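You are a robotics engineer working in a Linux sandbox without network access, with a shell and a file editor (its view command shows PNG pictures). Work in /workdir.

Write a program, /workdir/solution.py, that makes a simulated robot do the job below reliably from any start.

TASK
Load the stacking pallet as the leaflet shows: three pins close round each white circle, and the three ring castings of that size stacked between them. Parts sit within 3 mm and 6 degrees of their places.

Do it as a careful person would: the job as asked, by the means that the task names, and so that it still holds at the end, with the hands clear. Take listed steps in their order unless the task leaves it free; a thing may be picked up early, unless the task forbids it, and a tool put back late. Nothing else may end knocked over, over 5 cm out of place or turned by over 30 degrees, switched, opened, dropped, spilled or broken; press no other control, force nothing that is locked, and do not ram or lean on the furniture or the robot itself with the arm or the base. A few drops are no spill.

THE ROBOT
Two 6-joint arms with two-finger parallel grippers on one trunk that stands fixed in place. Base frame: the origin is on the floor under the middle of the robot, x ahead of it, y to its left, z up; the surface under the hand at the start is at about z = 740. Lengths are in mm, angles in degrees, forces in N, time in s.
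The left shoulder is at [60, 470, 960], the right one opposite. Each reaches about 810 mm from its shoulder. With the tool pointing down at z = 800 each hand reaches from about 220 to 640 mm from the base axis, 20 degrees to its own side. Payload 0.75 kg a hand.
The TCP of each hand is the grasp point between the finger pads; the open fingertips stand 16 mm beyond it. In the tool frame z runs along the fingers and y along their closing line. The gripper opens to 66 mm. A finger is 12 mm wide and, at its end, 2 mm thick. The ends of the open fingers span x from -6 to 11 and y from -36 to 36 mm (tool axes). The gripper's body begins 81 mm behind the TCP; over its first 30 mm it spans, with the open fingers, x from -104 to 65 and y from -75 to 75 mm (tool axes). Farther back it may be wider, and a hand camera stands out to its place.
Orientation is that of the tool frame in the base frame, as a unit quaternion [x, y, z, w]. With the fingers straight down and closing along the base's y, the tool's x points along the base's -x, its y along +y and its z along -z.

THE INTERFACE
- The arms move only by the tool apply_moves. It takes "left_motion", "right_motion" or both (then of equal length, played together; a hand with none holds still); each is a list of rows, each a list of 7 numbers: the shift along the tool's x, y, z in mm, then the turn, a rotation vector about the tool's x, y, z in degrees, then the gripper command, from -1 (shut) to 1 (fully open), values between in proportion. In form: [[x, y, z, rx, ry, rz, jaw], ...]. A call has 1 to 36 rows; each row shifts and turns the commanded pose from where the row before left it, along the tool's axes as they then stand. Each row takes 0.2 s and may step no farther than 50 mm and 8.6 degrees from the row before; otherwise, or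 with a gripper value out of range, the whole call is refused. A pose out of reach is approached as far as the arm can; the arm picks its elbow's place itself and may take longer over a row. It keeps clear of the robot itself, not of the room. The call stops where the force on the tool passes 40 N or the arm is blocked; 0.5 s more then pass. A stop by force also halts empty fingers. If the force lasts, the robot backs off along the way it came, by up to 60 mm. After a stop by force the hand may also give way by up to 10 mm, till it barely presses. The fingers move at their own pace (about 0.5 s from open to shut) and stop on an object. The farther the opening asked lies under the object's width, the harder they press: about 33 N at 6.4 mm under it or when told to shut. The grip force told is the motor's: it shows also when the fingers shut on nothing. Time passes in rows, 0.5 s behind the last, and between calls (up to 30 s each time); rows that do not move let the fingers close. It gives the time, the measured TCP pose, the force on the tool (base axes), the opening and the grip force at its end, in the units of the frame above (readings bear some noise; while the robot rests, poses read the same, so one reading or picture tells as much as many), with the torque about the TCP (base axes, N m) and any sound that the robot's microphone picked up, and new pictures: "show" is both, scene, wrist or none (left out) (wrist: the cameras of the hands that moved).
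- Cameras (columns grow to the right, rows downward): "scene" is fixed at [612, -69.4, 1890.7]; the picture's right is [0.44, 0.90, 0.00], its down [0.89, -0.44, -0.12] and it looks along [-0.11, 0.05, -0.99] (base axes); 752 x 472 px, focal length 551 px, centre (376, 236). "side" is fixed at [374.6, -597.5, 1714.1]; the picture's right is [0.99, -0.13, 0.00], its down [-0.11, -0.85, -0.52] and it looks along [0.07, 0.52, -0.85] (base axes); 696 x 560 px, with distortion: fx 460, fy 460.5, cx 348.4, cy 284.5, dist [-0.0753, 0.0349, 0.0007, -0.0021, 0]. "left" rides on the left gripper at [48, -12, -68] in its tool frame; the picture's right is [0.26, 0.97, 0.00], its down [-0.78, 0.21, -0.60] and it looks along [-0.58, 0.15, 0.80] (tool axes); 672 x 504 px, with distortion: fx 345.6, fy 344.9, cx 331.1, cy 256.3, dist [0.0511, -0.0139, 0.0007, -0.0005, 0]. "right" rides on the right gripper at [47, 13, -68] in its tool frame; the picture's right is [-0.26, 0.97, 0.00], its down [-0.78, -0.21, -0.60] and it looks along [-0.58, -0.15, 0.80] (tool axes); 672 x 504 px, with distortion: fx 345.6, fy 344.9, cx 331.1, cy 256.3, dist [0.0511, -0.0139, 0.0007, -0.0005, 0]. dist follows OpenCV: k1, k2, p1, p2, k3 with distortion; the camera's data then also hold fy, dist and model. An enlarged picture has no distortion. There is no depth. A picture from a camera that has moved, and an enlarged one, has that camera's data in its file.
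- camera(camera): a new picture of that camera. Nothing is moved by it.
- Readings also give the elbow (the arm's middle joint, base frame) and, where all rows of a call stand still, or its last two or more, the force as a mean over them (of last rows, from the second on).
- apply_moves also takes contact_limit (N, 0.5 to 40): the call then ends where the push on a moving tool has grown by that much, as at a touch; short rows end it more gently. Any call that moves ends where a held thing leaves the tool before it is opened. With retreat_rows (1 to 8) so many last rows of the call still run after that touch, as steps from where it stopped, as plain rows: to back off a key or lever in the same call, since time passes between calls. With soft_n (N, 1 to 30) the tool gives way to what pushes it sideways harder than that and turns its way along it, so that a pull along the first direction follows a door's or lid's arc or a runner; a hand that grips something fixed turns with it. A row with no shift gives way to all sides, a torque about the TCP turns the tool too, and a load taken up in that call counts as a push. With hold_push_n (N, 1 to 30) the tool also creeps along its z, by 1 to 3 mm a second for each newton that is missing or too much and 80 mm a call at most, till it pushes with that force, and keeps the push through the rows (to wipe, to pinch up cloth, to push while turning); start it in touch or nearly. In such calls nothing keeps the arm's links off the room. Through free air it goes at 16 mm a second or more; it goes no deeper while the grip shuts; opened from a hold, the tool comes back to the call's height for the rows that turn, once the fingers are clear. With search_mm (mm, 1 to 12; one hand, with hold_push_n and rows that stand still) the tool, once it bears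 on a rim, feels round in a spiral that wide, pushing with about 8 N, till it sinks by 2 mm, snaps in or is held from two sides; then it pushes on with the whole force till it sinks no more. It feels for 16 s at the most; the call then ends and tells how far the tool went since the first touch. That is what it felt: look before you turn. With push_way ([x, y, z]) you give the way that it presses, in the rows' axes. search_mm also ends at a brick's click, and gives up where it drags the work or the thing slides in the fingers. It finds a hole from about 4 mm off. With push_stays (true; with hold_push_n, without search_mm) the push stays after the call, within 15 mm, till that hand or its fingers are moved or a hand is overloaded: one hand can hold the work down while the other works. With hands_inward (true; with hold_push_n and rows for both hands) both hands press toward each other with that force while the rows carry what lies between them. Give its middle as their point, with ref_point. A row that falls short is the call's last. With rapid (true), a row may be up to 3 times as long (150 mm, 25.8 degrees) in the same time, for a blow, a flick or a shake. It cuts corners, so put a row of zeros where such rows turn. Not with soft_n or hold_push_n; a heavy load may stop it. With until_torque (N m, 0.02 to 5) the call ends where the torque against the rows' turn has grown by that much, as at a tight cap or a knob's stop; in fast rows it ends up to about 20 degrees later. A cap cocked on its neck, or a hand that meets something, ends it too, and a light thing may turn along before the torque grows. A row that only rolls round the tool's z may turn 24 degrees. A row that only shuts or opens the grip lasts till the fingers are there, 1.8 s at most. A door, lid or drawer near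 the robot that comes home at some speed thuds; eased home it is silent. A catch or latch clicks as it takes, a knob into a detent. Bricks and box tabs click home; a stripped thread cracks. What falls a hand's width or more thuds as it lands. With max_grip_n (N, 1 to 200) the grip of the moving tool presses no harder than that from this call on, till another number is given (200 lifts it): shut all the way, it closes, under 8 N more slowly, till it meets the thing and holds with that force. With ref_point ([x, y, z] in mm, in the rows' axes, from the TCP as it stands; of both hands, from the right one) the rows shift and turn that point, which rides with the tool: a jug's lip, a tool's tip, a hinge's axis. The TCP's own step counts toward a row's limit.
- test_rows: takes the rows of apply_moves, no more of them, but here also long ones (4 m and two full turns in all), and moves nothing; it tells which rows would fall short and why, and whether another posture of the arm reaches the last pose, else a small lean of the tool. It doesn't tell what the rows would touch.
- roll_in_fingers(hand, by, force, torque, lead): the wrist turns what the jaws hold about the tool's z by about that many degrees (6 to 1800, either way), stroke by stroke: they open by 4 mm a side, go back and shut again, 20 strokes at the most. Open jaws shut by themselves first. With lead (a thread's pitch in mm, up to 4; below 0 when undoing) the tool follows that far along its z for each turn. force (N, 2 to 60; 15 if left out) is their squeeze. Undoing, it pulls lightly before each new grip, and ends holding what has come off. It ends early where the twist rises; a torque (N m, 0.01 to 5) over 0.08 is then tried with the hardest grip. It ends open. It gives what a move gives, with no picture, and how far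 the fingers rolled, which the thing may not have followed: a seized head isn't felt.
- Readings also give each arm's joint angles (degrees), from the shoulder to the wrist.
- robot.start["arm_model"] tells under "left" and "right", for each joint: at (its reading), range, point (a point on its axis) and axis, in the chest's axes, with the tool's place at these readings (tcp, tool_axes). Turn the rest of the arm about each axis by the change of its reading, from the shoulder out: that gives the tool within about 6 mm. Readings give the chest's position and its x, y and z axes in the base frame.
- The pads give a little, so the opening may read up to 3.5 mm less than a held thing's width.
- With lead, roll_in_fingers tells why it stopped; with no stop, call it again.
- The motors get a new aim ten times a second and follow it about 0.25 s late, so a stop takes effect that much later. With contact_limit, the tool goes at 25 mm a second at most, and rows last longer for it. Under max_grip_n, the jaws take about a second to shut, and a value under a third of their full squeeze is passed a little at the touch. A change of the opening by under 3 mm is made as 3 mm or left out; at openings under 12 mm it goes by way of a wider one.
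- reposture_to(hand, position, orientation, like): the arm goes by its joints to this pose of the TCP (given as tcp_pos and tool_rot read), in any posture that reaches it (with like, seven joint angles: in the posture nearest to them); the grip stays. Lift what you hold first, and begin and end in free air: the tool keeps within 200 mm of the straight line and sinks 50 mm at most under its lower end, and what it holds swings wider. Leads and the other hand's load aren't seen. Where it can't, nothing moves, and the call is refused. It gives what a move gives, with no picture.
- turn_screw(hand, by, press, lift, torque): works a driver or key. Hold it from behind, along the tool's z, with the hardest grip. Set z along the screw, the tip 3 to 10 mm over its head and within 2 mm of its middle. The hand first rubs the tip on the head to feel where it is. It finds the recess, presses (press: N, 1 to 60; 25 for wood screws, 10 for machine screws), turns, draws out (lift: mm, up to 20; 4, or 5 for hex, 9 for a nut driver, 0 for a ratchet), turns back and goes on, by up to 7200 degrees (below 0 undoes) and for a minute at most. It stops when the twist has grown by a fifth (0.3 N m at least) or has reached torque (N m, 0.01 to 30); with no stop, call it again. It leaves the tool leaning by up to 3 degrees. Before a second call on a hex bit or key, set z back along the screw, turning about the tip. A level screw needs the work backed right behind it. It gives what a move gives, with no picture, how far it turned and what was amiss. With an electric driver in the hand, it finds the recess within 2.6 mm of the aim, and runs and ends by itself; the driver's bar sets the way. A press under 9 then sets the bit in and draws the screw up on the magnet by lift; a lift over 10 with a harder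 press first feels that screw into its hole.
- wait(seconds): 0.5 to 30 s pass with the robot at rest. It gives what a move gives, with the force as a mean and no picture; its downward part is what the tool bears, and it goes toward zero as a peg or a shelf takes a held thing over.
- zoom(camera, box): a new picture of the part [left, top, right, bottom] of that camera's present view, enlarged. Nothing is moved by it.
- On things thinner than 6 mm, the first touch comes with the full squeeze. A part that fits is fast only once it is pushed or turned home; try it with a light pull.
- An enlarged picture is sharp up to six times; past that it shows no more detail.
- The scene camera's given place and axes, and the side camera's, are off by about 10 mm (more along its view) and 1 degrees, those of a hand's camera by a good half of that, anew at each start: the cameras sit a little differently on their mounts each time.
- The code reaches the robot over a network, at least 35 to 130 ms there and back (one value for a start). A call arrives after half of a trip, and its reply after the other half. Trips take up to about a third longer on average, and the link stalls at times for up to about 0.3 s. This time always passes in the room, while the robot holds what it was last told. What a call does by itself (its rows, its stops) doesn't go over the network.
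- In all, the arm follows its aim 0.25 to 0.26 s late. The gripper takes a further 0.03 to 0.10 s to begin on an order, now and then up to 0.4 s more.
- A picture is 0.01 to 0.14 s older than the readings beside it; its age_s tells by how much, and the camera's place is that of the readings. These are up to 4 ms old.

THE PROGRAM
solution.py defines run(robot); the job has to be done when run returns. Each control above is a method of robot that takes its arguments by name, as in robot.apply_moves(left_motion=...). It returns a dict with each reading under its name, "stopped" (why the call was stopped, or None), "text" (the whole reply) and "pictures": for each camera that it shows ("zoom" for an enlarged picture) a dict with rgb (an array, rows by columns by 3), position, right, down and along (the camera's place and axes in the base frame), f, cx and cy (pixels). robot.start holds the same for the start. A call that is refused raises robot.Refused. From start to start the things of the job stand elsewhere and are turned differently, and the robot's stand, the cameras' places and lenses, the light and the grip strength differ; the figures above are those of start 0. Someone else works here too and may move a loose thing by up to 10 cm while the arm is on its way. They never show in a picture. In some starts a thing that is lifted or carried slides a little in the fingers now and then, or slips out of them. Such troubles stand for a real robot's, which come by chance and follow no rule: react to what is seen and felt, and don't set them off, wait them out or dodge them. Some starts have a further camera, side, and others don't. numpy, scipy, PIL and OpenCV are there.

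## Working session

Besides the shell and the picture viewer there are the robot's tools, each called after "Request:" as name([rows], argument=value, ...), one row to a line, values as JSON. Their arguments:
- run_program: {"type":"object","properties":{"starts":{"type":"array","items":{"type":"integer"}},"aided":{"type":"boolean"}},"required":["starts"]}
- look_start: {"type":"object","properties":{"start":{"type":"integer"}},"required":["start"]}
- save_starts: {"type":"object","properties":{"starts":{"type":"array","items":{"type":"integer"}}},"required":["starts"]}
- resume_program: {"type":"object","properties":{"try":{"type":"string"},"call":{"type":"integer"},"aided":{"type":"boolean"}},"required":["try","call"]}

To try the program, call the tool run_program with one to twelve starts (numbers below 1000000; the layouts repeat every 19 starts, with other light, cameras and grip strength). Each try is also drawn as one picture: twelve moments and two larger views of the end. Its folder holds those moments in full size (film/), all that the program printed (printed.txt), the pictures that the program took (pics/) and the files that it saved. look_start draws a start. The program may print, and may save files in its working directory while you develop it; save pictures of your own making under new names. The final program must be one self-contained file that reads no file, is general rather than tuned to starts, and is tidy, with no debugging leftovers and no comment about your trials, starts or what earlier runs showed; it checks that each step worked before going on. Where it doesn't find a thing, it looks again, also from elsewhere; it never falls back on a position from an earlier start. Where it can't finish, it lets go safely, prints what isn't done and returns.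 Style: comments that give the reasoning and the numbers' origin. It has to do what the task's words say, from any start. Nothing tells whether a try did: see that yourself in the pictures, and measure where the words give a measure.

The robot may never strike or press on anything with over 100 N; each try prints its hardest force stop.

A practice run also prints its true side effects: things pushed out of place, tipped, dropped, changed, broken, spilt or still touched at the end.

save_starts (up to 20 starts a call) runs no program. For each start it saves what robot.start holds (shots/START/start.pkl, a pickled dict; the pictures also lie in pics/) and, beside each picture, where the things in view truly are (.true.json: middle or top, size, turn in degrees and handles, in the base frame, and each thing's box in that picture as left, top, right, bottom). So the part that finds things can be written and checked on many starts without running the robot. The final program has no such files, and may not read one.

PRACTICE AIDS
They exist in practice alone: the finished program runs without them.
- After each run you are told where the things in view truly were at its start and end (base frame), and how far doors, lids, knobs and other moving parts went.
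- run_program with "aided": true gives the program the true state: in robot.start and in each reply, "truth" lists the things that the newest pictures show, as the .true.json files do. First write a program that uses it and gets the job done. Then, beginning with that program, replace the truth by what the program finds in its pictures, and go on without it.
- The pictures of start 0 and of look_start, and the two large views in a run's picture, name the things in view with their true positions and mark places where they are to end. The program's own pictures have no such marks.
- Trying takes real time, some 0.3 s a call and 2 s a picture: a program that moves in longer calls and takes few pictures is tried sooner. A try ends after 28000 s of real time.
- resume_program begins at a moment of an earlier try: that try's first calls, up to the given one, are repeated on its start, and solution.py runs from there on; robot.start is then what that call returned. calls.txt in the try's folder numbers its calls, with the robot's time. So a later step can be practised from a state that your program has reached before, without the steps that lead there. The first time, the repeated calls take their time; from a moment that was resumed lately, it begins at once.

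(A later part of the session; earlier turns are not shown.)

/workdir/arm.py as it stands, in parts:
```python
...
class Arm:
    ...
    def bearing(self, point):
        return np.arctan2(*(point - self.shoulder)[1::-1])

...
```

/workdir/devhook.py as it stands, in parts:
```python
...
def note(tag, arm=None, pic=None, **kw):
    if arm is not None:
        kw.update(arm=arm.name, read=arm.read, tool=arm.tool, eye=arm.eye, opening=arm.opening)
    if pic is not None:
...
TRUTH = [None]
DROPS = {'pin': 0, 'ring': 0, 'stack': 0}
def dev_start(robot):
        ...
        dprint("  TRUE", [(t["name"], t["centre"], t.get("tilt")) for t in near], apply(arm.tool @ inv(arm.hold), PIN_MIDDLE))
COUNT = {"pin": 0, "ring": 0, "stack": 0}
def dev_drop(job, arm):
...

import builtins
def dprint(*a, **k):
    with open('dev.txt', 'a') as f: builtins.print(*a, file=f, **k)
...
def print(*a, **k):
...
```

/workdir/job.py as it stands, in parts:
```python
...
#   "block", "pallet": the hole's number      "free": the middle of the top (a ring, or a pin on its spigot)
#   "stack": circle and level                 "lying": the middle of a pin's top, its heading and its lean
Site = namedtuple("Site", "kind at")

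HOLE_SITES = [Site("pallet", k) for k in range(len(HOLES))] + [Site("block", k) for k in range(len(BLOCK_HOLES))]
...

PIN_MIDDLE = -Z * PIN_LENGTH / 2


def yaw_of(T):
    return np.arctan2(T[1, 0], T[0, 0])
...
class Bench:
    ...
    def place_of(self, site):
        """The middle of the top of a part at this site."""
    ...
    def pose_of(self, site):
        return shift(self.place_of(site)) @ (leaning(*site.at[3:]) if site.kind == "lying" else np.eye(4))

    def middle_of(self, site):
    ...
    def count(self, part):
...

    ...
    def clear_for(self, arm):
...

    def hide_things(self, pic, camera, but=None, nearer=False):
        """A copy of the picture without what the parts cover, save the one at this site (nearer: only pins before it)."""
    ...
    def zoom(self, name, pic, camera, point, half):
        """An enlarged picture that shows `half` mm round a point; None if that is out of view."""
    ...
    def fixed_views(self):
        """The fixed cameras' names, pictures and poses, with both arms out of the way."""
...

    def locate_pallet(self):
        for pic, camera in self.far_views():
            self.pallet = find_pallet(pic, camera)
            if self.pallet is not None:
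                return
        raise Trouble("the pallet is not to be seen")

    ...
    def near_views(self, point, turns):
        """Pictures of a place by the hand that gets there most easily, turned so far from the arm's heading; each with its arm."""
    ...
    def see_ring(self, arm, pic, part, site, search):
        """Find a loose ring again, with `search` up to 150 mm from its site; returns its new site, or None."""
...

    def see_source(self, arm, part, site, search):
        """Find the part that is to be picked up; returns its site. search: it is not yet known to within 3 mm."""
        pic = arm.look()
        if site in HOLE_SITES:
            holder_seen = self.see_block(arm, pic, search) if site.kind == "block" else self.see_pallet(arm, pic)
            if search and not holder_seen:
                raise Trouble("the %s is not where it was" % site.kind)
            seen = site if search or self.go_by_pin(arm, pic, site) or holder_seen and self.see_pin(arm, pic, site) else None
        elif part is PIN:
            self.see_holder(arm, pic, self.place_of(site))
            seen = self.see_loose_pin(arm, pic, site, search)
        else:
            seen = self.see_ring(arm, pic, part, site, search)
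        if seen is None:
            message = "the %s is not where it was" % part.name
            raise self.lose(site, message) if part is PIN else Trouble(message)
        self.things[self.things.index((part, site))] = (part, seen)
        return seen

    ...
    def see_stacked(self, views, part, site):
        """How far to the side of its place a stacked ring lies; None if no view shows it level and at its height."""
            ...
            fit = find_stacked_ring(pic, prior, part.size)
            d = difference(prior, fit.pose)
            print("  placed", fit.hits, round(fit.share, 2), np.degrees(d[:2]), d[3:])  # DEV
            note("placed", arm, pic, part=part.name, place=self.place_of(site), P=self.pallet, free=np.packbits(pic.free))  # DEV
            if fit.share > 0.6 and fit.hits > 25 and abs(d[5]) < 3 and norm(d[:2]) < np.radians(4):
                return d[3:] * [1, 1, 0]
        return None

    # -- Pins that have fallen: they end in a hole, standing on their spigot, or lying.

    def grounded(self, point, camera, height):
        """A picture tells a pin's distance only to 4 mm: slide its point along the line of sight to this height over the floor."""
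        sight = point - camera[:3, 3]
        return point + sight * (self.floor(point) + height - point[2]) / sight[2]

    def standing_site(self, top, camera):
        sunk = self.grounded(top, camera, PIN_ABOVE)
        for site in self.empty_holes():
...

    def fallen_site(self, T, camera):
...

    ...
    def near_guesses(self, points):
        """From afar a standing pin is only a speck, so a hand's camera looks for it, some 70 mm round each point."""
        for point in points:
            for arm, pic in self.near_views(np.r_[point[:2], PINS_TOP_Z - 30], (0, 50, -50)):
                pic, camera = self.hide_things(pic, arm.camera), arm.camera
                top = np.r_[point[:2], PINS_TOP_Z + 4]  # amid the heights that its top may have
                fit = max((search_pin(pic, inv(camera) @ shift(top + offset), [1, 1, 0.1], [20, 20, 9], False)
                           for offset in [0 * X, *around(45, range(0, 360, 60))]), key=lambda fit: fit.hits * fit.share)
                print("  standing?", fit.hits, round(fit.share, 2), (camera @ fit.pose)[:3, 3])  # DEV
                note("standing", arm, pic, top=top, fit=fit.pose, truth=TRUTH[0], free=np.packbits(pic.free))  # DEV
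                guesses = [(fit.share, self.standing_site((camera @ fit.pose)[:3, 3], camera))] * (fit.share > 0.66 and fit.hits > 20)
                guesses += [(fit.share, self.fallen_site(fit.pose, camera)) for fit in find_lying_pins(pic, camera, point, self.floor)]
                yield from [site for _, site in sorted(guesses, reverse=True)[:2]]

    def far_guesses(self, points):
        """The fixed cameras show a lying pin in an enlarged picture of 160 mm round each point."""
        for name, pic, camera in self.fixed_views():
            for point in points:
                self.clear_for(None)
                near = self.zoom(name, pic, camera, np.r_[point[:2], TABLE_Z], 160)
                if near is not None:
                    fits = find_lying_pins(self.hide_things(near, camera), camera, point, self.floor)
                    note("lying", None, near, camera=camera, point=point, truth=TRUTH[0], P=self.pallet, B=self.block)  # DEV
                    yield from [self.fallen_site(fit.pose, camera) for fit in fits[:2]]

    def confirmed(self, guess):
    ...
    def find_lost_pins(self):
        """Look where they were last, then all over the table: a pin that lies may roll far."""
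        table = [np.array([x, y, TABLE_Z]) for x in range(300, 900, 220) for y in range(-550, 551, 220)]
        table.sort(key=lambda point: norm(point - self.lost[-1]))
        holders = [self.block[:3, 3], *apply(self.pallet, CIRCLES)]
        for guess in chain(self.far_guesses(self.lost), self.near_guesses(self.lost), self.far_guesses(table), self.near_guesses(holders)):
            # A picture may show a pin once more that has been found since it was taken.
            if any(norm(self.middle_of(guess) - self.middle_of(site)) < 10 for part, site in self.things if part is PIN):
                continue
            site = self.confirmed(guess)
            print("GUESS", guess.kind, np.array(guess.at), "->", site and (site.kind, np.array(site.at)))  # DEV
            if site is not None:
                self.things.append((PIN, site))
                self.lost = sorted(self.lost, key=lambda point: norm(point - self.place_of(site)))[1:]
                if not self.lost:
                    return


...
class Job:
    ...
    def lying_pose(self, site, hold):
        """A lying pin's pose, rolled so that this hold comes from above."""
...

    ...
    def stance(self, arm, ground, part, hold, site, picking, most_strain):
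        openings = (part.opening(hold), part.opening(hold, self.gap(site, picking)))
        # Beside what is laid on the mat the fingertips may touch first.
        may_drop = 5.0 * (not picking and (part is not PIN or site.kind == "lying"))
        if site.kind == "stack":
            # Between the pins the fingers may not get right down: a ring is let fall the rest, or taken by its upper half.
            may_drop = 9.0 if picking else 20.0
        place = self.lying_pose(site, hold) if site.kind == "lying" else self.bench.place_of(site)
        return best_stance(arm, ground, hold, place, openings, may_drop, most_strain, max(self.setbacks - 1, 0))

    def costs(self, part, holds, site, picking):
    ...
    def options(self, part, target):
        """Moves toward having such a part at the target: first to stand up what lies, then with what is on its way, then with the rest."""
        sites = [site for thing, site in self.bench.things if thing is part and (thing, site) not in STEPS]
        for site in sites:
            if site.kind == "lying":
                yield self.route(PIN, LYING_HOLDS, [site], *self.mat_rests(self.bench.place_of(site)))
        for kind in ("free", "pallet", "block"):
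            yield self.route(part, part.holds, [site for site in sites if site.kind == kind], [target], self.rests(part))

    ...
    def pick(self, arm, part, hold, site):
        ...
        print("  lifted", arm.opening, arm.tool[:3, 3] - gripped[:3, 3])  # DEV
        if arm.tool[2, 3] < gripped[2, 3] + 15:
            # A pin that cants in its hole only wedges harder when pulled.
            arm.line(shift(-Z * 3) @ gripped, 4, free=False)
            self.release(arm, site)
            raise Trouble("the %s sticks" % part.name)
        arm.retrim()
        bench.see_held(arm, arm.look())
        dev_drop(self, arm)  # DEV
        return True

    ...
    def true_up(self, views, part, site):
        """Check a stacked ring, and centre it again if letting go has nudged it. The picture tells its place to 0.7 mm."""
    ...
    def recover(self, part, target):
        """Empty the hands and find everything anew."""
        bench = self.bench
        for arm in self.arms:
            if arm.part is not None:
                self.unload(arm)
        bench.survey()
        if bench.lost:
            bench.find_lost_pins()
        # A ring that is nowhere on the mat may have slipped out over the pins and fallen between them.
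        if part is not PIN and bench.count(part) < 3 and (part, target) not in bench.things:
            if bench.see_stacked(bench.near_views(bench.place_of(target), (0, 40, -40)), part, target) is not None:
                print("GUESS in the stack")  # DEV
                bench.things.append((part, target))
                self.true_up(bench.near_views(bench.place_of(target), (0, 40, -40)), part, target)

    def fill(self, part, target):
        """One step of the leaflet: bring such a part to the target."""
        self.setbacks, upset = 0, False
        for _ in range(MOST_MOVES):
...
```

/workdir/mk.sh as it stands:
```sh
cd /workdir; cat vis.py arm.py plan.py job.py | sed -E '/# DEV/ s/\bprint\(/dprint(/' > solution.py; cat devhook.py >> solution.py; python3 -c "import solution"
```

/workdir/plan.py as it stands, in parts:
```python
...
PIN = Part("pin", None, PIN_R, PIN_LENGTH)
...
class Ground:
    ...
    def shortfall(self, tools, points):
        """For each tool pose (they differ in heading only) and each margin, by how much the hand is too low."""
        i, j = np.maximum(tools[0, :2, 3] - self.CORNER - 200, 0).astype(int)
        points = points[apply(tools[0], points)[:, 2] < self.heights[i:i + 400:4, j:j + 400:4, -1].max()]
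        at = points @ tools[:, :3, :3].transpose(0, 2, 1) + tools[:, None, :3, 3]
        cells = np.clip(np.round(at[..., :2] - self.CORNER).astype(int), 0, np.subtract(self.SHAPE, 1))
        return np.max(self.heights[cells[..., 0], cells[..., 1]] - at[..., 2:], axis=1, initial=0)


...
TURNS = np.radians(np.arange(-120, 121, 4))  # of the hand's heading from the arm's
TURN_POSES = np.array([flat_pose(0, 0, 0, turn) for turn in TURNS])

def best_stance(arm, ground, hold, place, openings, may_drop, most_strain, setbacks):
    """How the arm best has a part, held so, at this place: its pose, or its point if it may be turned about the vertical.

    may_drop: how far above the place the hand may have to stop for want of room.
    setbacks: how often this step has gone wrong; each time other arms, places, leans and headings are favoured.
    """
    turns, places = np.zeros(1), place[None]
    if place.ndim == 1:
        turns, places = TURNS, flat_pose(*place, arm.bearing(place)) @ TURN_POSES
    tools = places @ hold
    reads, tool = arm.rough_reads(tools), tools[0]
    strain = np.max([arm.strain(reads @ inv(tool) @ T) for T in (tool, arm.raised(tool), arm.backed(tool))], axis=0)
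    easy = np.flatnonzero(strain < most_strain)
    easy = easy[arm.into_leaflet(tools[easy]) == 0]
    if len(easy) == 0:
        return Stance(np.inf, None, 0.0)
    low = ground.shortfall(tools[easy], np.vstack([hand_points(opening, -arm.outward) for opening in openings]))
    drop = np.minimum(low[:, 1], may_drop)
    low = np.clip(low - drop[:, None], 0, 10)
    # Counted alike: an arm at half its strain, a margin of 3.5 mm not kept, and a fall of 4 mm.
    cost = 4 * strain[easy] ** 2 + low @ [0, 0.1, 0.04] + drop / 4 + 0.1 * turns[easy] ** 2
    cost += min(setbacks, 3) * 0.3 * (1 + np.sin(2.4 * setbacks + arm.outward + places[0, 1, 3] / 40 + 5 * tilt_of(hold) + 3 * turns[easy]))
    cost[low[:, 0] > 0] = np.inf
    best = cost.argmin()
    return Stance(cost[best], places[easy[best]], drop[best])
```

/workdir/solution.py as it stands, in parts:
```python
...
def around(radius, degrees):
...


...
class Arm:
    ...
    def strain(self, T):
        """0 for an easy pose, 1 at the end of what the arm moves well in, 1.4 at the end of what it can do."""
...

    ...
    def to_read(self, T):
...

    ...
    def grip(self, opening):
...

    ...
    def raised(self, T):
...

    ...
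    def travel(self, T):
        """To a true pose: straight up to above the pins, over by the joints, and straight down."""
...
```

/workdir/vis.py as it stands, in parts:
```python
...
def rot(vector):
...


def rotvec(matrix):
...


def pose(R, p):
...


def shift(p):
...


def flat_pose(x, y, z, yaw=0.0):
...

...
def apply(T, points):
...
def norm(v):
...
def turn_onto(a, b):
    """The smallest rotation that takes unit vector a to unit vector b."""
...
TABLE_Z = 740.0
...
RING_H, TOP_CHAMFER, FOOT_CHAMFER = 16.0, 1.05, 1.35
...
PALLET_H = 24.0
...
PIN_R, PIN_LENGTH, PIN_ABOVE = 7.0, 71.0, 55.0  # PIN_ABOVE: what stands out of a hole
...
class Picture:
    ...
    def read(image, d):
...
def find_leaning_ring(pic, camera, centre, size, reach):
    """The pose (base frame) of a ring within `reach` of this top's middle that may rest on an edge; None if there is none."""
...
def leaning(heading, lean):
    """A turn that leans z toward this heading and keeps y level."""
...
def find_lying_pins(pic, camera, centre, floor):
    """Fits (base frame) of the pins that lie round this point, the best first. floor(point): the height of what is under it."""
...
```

```bash
cd /workdir && cat > ed.py <<'E'
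def edit(name,pairs):
    s=open(name).read()
    for a,b in pairs:
        assert s.count(a)==1,(name,s.count(a),a)
        s=s.replace(a,b)
    open(name,'w').write(s)
E
python3 - <<'E'
from ed import edit
edit('plan.py',[
('''        """For each tool pose (they differ in heading only) and each margin, by how much the hand is too low."""''',
 '''        """For each of these tool poses about one place, and each margin, by how much the hand is too low."""'''),
("""        points = points[apply(tools[0], points)[:, 2] < self.heights[i:i + 400:4, j:j + 400:4, -1].max()]
""","""        lowest = np.min(points @ tools[::6, 2, :3].T + tools[::6, 2, 3], axis=1)
        points = points[lowest < self.heights[i:i + 400:4, j:j + 400:4, -1].max()]
"""),
('''def best_stance(arm, ground, hold, place, openings, may_drop, most_strain, setbacks):
    """How the arm best has a part, held so, at this place: its pose, or its point if it may be turned about the vertical.
''','''def best_stance(arm, ground, hold, place, may_turn, openings, may_drop, most_strain, setbacks):
    """How the arm best has a part, held so, at this place; with may_turn, turned any way about the part's axis.
'''),
("""    if place.ndim == 1:
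        turns, places = TURNS, flat_pose(*place, arm.bearing(place)) @ TURN_POSES
""","""    if may_turn:
        turns, places = TURNS, place @ flat_pose(0, 0, 0, arm.bearing(place[:3, 3])) @ TURN_POSES
"""),
])
edit('job.py',[
("""#   "stack": circle and level                 "lying": the middle of a pin's top, its heading and its lean
""","""#   "stack": circle and level                 "lying": the middle of a pin's top, its heading and its lean
#   "leaning": the middle of the top of a ring that has fallen onto something, and its turn about x and y
"""),
("""PIN_MIDDLE = -Z * PIN_LENGTH / 2
""","""PIN_MIDDLE = -Z * PIN_LENGTH / 2

TILES = [np.array([x, y, TABLE_Z]) for x in range(300, 900, 220) for y in range(-550, 551, 220)]  # for searching the whole table
"""),
("""        return shift(self.place_of(site)) @ (leaning(*site.at[3:]) if site.kind == "lying" else np.eye(4))
""","""        if site.kind == "leaning":
            return pose(rot([*site.at[3:], 0]), site.at[:3])
        return shift(self.place_of(site)) @ (leaning(*site.at[3:]) if site.kind == "lying" else np.eye(4))
"""),
('''    def locate_pallet(self):
''','''    def close_ups(self, points):
        """The fixed cameras' enlarged pictures of 160 mm round each point, less all known parts; each with its camera's pose and the point."""
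        for name, pic, camera in self.fixed_views():
            for point in points:
                self.clear_for(None)
                near = self.zoom(name, pic, camera, np.r_[point[:2], TABLE_Z], 160)
                if near is not None:
                    note("lying", None, near, camera=camera, point=point, truth=TRUTH[0], P=self.pallet, B=self.block)  # DEV
                    yield self.hide_things(near, camera), camera, point

    def locate_pallet(self):
'''),
('''    def see_source(self, arm, part, site, search):
''','''    def see_leaning_ring(self, pic, camera, part, top, reach):
        """The site of a ring, level or not, whose top lies within `reach` of this point; or None."""
        T = find_leaning_ring(pic, camera, top, part.size, reach)
        note("leaning", None, pic, camera=camera, size=part.size, top=top, reach=reach, T=T, truth=TRUTH[0], free=np.packbits(pic.free))  # DEV
        return None if T is None else Site("leaning", (*T[:3, 3], *rotvec(turn_onto(Z, T[:3, 2]))[:2]))

    def see_source(self, arm, part, site, search):
'''),
("""            seen = self.see_ring(arm, pic, part, site, search)
""","""            seen = self.see_ring(arm, pic, part, site, search) if site.kind == "free" else None
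            seen = seen or self.see_leaning_ring(self.hide_things(pic, arm.camera, site), arm.camera, part, self.place_of(site), 18)
"""),
("""    # -- Pins that have fallen: they end in a hole, standing on their spigot, or lying.
""","""    # -- Parts that have fallen. A pin ends in a hole, standing on its spigot, or lying; a ring mostly flat on the mat.

    def find_fallen_ring(self, part):
        \"\"\"The survey misses a ring that has come to rest on something: look all over the table, and at each find from near by.\"\"\"
        for near, camera, point in self.close_ups(TILES):
            guess = self.see_leaning_ring(near, camera, part, point + Z * (RING_H + PALLET_H / 2), 115)
            for arm, pic in self.near_views(self.place_of(guess), (0, 40)) if guess else []:
                site = self.see_leaning_ring(self.hide_things(pic, arm.camera), arm.camera, part, self.place_of(guess), 18)
                print("GUESS ring", np.array(guess.at), "->", site and np.array(site.at))  # DEV
                if site is not None:
                    self.things.append((part, site))
                    return
"""),
('''        """The fixed cameras show a lying pin in an enlarged picture of 160 mm round each point."""
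        for name, pic, camera in self.fixed_views():
            for point in points:
                self.clear_for(None)
                near = self.zoom(name, pic, camera, np.r_[point[:2], TABLE_Z], 160)
                if near is not None:
                    fits = find_lying_pins(self.hide_things(near, camera), camera, point, self.floor)
                    note("lying", None, near, camera=camera, point=point, truth=TRUTH[0], P=self.pallet, B=self.block)  # DEV
                    yield from [self.fallen_site(fit.pose, camera) for fit in fits[:2]]
''','''        """A pin that lies shows in the fixed cameras' enlarged pictures."""
        for near, camera, point in self.close_ups(points):
            yield from [self.fallen_site(fit.pose, camera) for fit in find_lying_pins(near, camera, point, self.floor)[:2]]
'''),
("""        table = [np.array([x, y, TABLE_Z]) for x in range(300, 900, 220) for y in range(-550, 551, 220)]
        table.sort(key=lambda point: norm(point - self.lost[-1]))
""","""        table = sorted(TILES, key=lambda point: norm(point - self.lost[-1]))
"""),
("""                guesses = [(fit.share, self.standing_site((camera @ fit.pose)[:3, 3], camera))] * (fit.share > 0.66 and fit.hits > 20)
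                guesses += [(fit.share, self.fallen_site(fit.pose, camera)) for fit in find_lying_pins(pic, camera, point, self.floor)]
""","""                guesses = [(lying.share, self.fallen_site(lying.pose, camera)) for lying in find_lying_pins(pic, camera, point, self.floor)]
                if fit.share > 0.66 and fit.hits > 20:
                    guesses.append((fit.share, self.standing_site((camera @ fit.pose)[:3, 3], camera)))
"""),
("""        place = self.lying_pose(site, hold) if site.kind == "lying" else self.bench.place_of(site)
        return best_stance(arm, ground, hold, place, openings, may_drop, most_strain, max(self.setbacks - 1, 0))
""","""        place = self.lying_pose(site, hold) if site.kind == "lying" else self.bench.pose_of(site)
        return best_stance(arm, ground, hold, place, site.kind != "lying", openings, may_drop, most_strain, max(self.setbacks - 1, 0))
"""),
("""        for kind in ("free", "pallet", "block"):
""","""        for kind in ("leaning", "free", "pallet", "block"):
"""),
("""        # A ring that is nowhere on the mat may have slipped out over the pins and fallen between them.
        if part is not PIN and bench.count(part) < 3 and (part, target) not in bench.things:
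            if bench.see_stacked(bench.near_views(bench.place_of(target), (0, 40, -40)), part, target) is not None:
                print("GUESS in the stack")  # DEV
                bench.things.append((part, target))
                self.true_up(bench.near_views(bench.place_of(target), (0, 40, -40)), part, target)
""","""        if part is not PIN and bench.count(part) < 3 and (part, target) not in bench.things:
            # A ring that slips out over the pins may fall between them.
            if bench.see_stacked(bench.near_views(bench.place_of(target), (0, 40, -40)), part, target) is None:
                bench.find_fallen_ring(part)
            else:
                print("GUESS in the stack")  # DEV
                bench.things.append((part, target))
                self.true_up(bench.near_views(bench.place_of(target), (0, 40, -40)), part, target)
"""),
])
E
grep -n "best_stance" *.py | grep -v "^solution\|^old"; sed -n '/^def dev_drop(/,/^def dev_drop2/p' devhook.py
```

```text
job.py:538:        return best_stance(arm, ground, hold, place, site.kind != "lying", openings, may_drop, most_strain, max(self.setbacks - 1, 0))
keep.py:1133:    holds: the ways to hold it while it is upright, each as the tool's pose in its frame and a cost (see best_stance).
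keep.py:1243:def best_stance(arm, ground, hold, place, openings, may_drop, most_strain, setbacks):
keep.py:1752:        return best_stance(arm, ground, hold, place, openings, may_drop, most_strain, max(self.setbacks - 1, 0))
plan.py:23:    holds: the ways to hold it while it is upright, each as the tool's pose in its frame and a cost (see best_stance).
plan.py:134:def best_stance(arm, ground, hold, place, may_turn, openings, may_drop, most_strain, setbacks):
t8.py:20:                s=best_stance(arm,g,h,b.place_of(target),op,0.0,1.3)
def dev_drop(job, arm):
    kind = "pin" if arm.part is PIN else "ring"
    if COUNT[kind] >= DROPS[kind] or RNG.random() > 0.5 or abs(tilt_of(arm.hold)) > 0.85: return
    COUNT[kind] += 1
    up = RNG.uniform(0, 50); side = RNG.uniform(0, 120) if up > 15 else 0
    arm.line(arm.raised(shift(Z * up) @ arm.tool) if side else shift(Z * up) @ arm.tool, 15)
    way = job.bench.pallet[:3, 3] - arm.tool[:3, 3]; way[2] = 0
    if side: arm.line(shift(side * way / norm(way)) @ arm.tool, 15)
    print("FAKE DROP", arm.part.name, arm.tool[:3, 3])
    part, arm.part = arm.part, None
    arm.grip(arm.opening + 8); arm.part = part; arm.grip(0)
def dev_drop2(job, arm):
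```

```bash
cd /workdir && python3 - <<'E'
from ed import edit
edit('job.py',[
("""        # Beside what is laid on the mat the fingertips may touch first.
        may_drop = 5.0 * (not picking and (part is not PIN or site.kind == "lying"))
""","""        # Beside what is laid on the mat the fingertips may touch first, and a leaning ring's height is unsure by as much.
        may_drop = 5.0 * (site.kind == "leaning" or not picking and (part is not PIN or site.kind == "lying"))
"""),
("""        dev_drop(self, arm)  # DEV
""","""        dev_drop(self, arm); dev_drop3(self, arm, site)  # DEV
"""),
])
edit('devhook.py',[
("DROPS = {'pin': 0, 'ring': 0, 'stack': 0}","DROPS = {'pin': 0, 'ring': 0, 'stack': 0, 'lean': 0}"),
('"stack": 0}','"stack": 0, "lean": 0}'),
("\nimport builtins","""def dev_drop3(job, arm, site):
    if arm.part is PIN or site.kind != 'free' or COUNT['lean'] >= DROPS['lean'] or RNG.random() > 0.6: return
    b, r = job.bench, arm.part.radius
    for _ in range(60):
        kind = RNG.integers(3)
        if kind == 0: p = apply(b.block, rot(Z * np.pi / 2 * RNG.integers(4)) @ [62 + RNG.uniform(-0.5, 0.8) * r, RNG.uniform(-62, 62), 0])
        elif kind == 1: p = apply(b.pallet, [-76 - RNG.uniform(-0.2, 0.8) * r, RNG.uniform(-170, 180), 0])
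        else:
            others = [(q, s) for q, s in b.things if q is not PIN and s.kind == 'free']
            if not others: continue
            q, s = others[RNG.integers(len(others))]
            p = b.place_of(s) + around(q.radius + RNG.uniform(0, 0.8) * r, RNG.uniform(0, 360))
        if not 380 < norm((p - arm.shoulder)[:2]) < 640 or p[0] < 290 or p[0] > 640: continue
        T = flat_pose(p[0], p[1], 850, arm.bearing(p)) @ arm.hold
        if arm.strain(arm.to_read(arm.raised(T))) < 1: break
    else: return
    COUNT['lean'] += 1
    arm.travel(arm.raised(T))
    print("FAKE DROP lean", ('block', 'pallet', 'ring')[kind], arm.part.name, p[:2])
    part, arm.part = arm.part, None
    arm.grip(min(arm.opening + 8, 66)); arm.part = part; arm.grip(0)

import sys as _sys
_SEEN = set()
def _line(code, line):
    if code.co_filename.endswith('solution.py'):
        with open('lines.txt', 'a') as f: f.write(_SRC[line - 1].strip() + '\\n')
    return _sys.monitoring.DISABLE
_start = dev_start
def dev_start(robot):
    global _SRC
    _start(robot)
    try:
        _SRC = open('solution.py').read().split('\\n')
        _sys.monitoring.use_tool_id(1, 'cov'); _sys.monitoring.register_callback(1, _sys.monitoring.events.LINE, _line); _sys.monitoring.set_events(1, _sys.monitoring.events.LINE)
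    except Exception as e: print('no coverage', e)

import builtins"""),
])
E
sh mk.sh; sed -i "s/^DROPS = .*/DROPS = {'pin': 1, 'ring': 0, 'stack': 0, 'lean': 3}/" solution.py; grep -n "^DROPS" solution.py; cat t2.py | head -40
```

```text
2272:DROPS = {'pin': 1, 'ring': 0, 'stack': 0, 'lean': 3}
from dev import *
import solution as S
from solution import *
import sys,io,contextlib
class Rb: pass
LAY=pickle.load(open('layouts.pkl','rb'))
def make(i):
    r=Rb(); r.start=pickle.load(open(f'shots/{i}/start.pkl','rb'))
    job=Job(r); b=job.bench; R,b.pallet,L=LAY[i]
    for a in job.arms: a.leaflet=L
    T=truth(i); pins=[t for t in T if 'pin' in t['name']]; c=np.mean([t['centre'] for t in pins],0)
    b.block=flat_pose(c[0],c[1],762,np.radians(pins[0]['yaw']))
    b.things+=[(RINGS[s],Site('free',(p[0],p[1],756.))) for s,p in R]
    return job
def step(job,part,target):
    b=job.bench
    with contextlib.redirect_stdout(io.StringIO()): m=job.next_move(part,target)
    b.things.remove((part,m.source))
    d=job.turned(m.arm,part,m.hold,m.target,False)[1]
    print('%s%.0f%s:%.1f%s%s'%(m.arm.name[0],np.degrees(tilt_of(m.hold)),"'"*(part is PIN and int(apply(m.hold,GRIP_POINT)[2]>-23)),m.cost,'d%.0f'%d if d>1 else '',''),end=' ' if m.target==target else '>',flush=True)
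    b.things.append((part,m.target)); return m
if __name__=='__main__':
  for i in map(int,sys.argv[1:]):
    job=make(i); b=job.bench
    print('start',i,end=': '); t0=time.time()
    for part,target in STEPS:
        try:
          while (part,target) not in b.things: step(job,part,target)
        except Trouble as e: print('TROUBLE',e)
    print('%.0f s'%(time.time()-t0))
```

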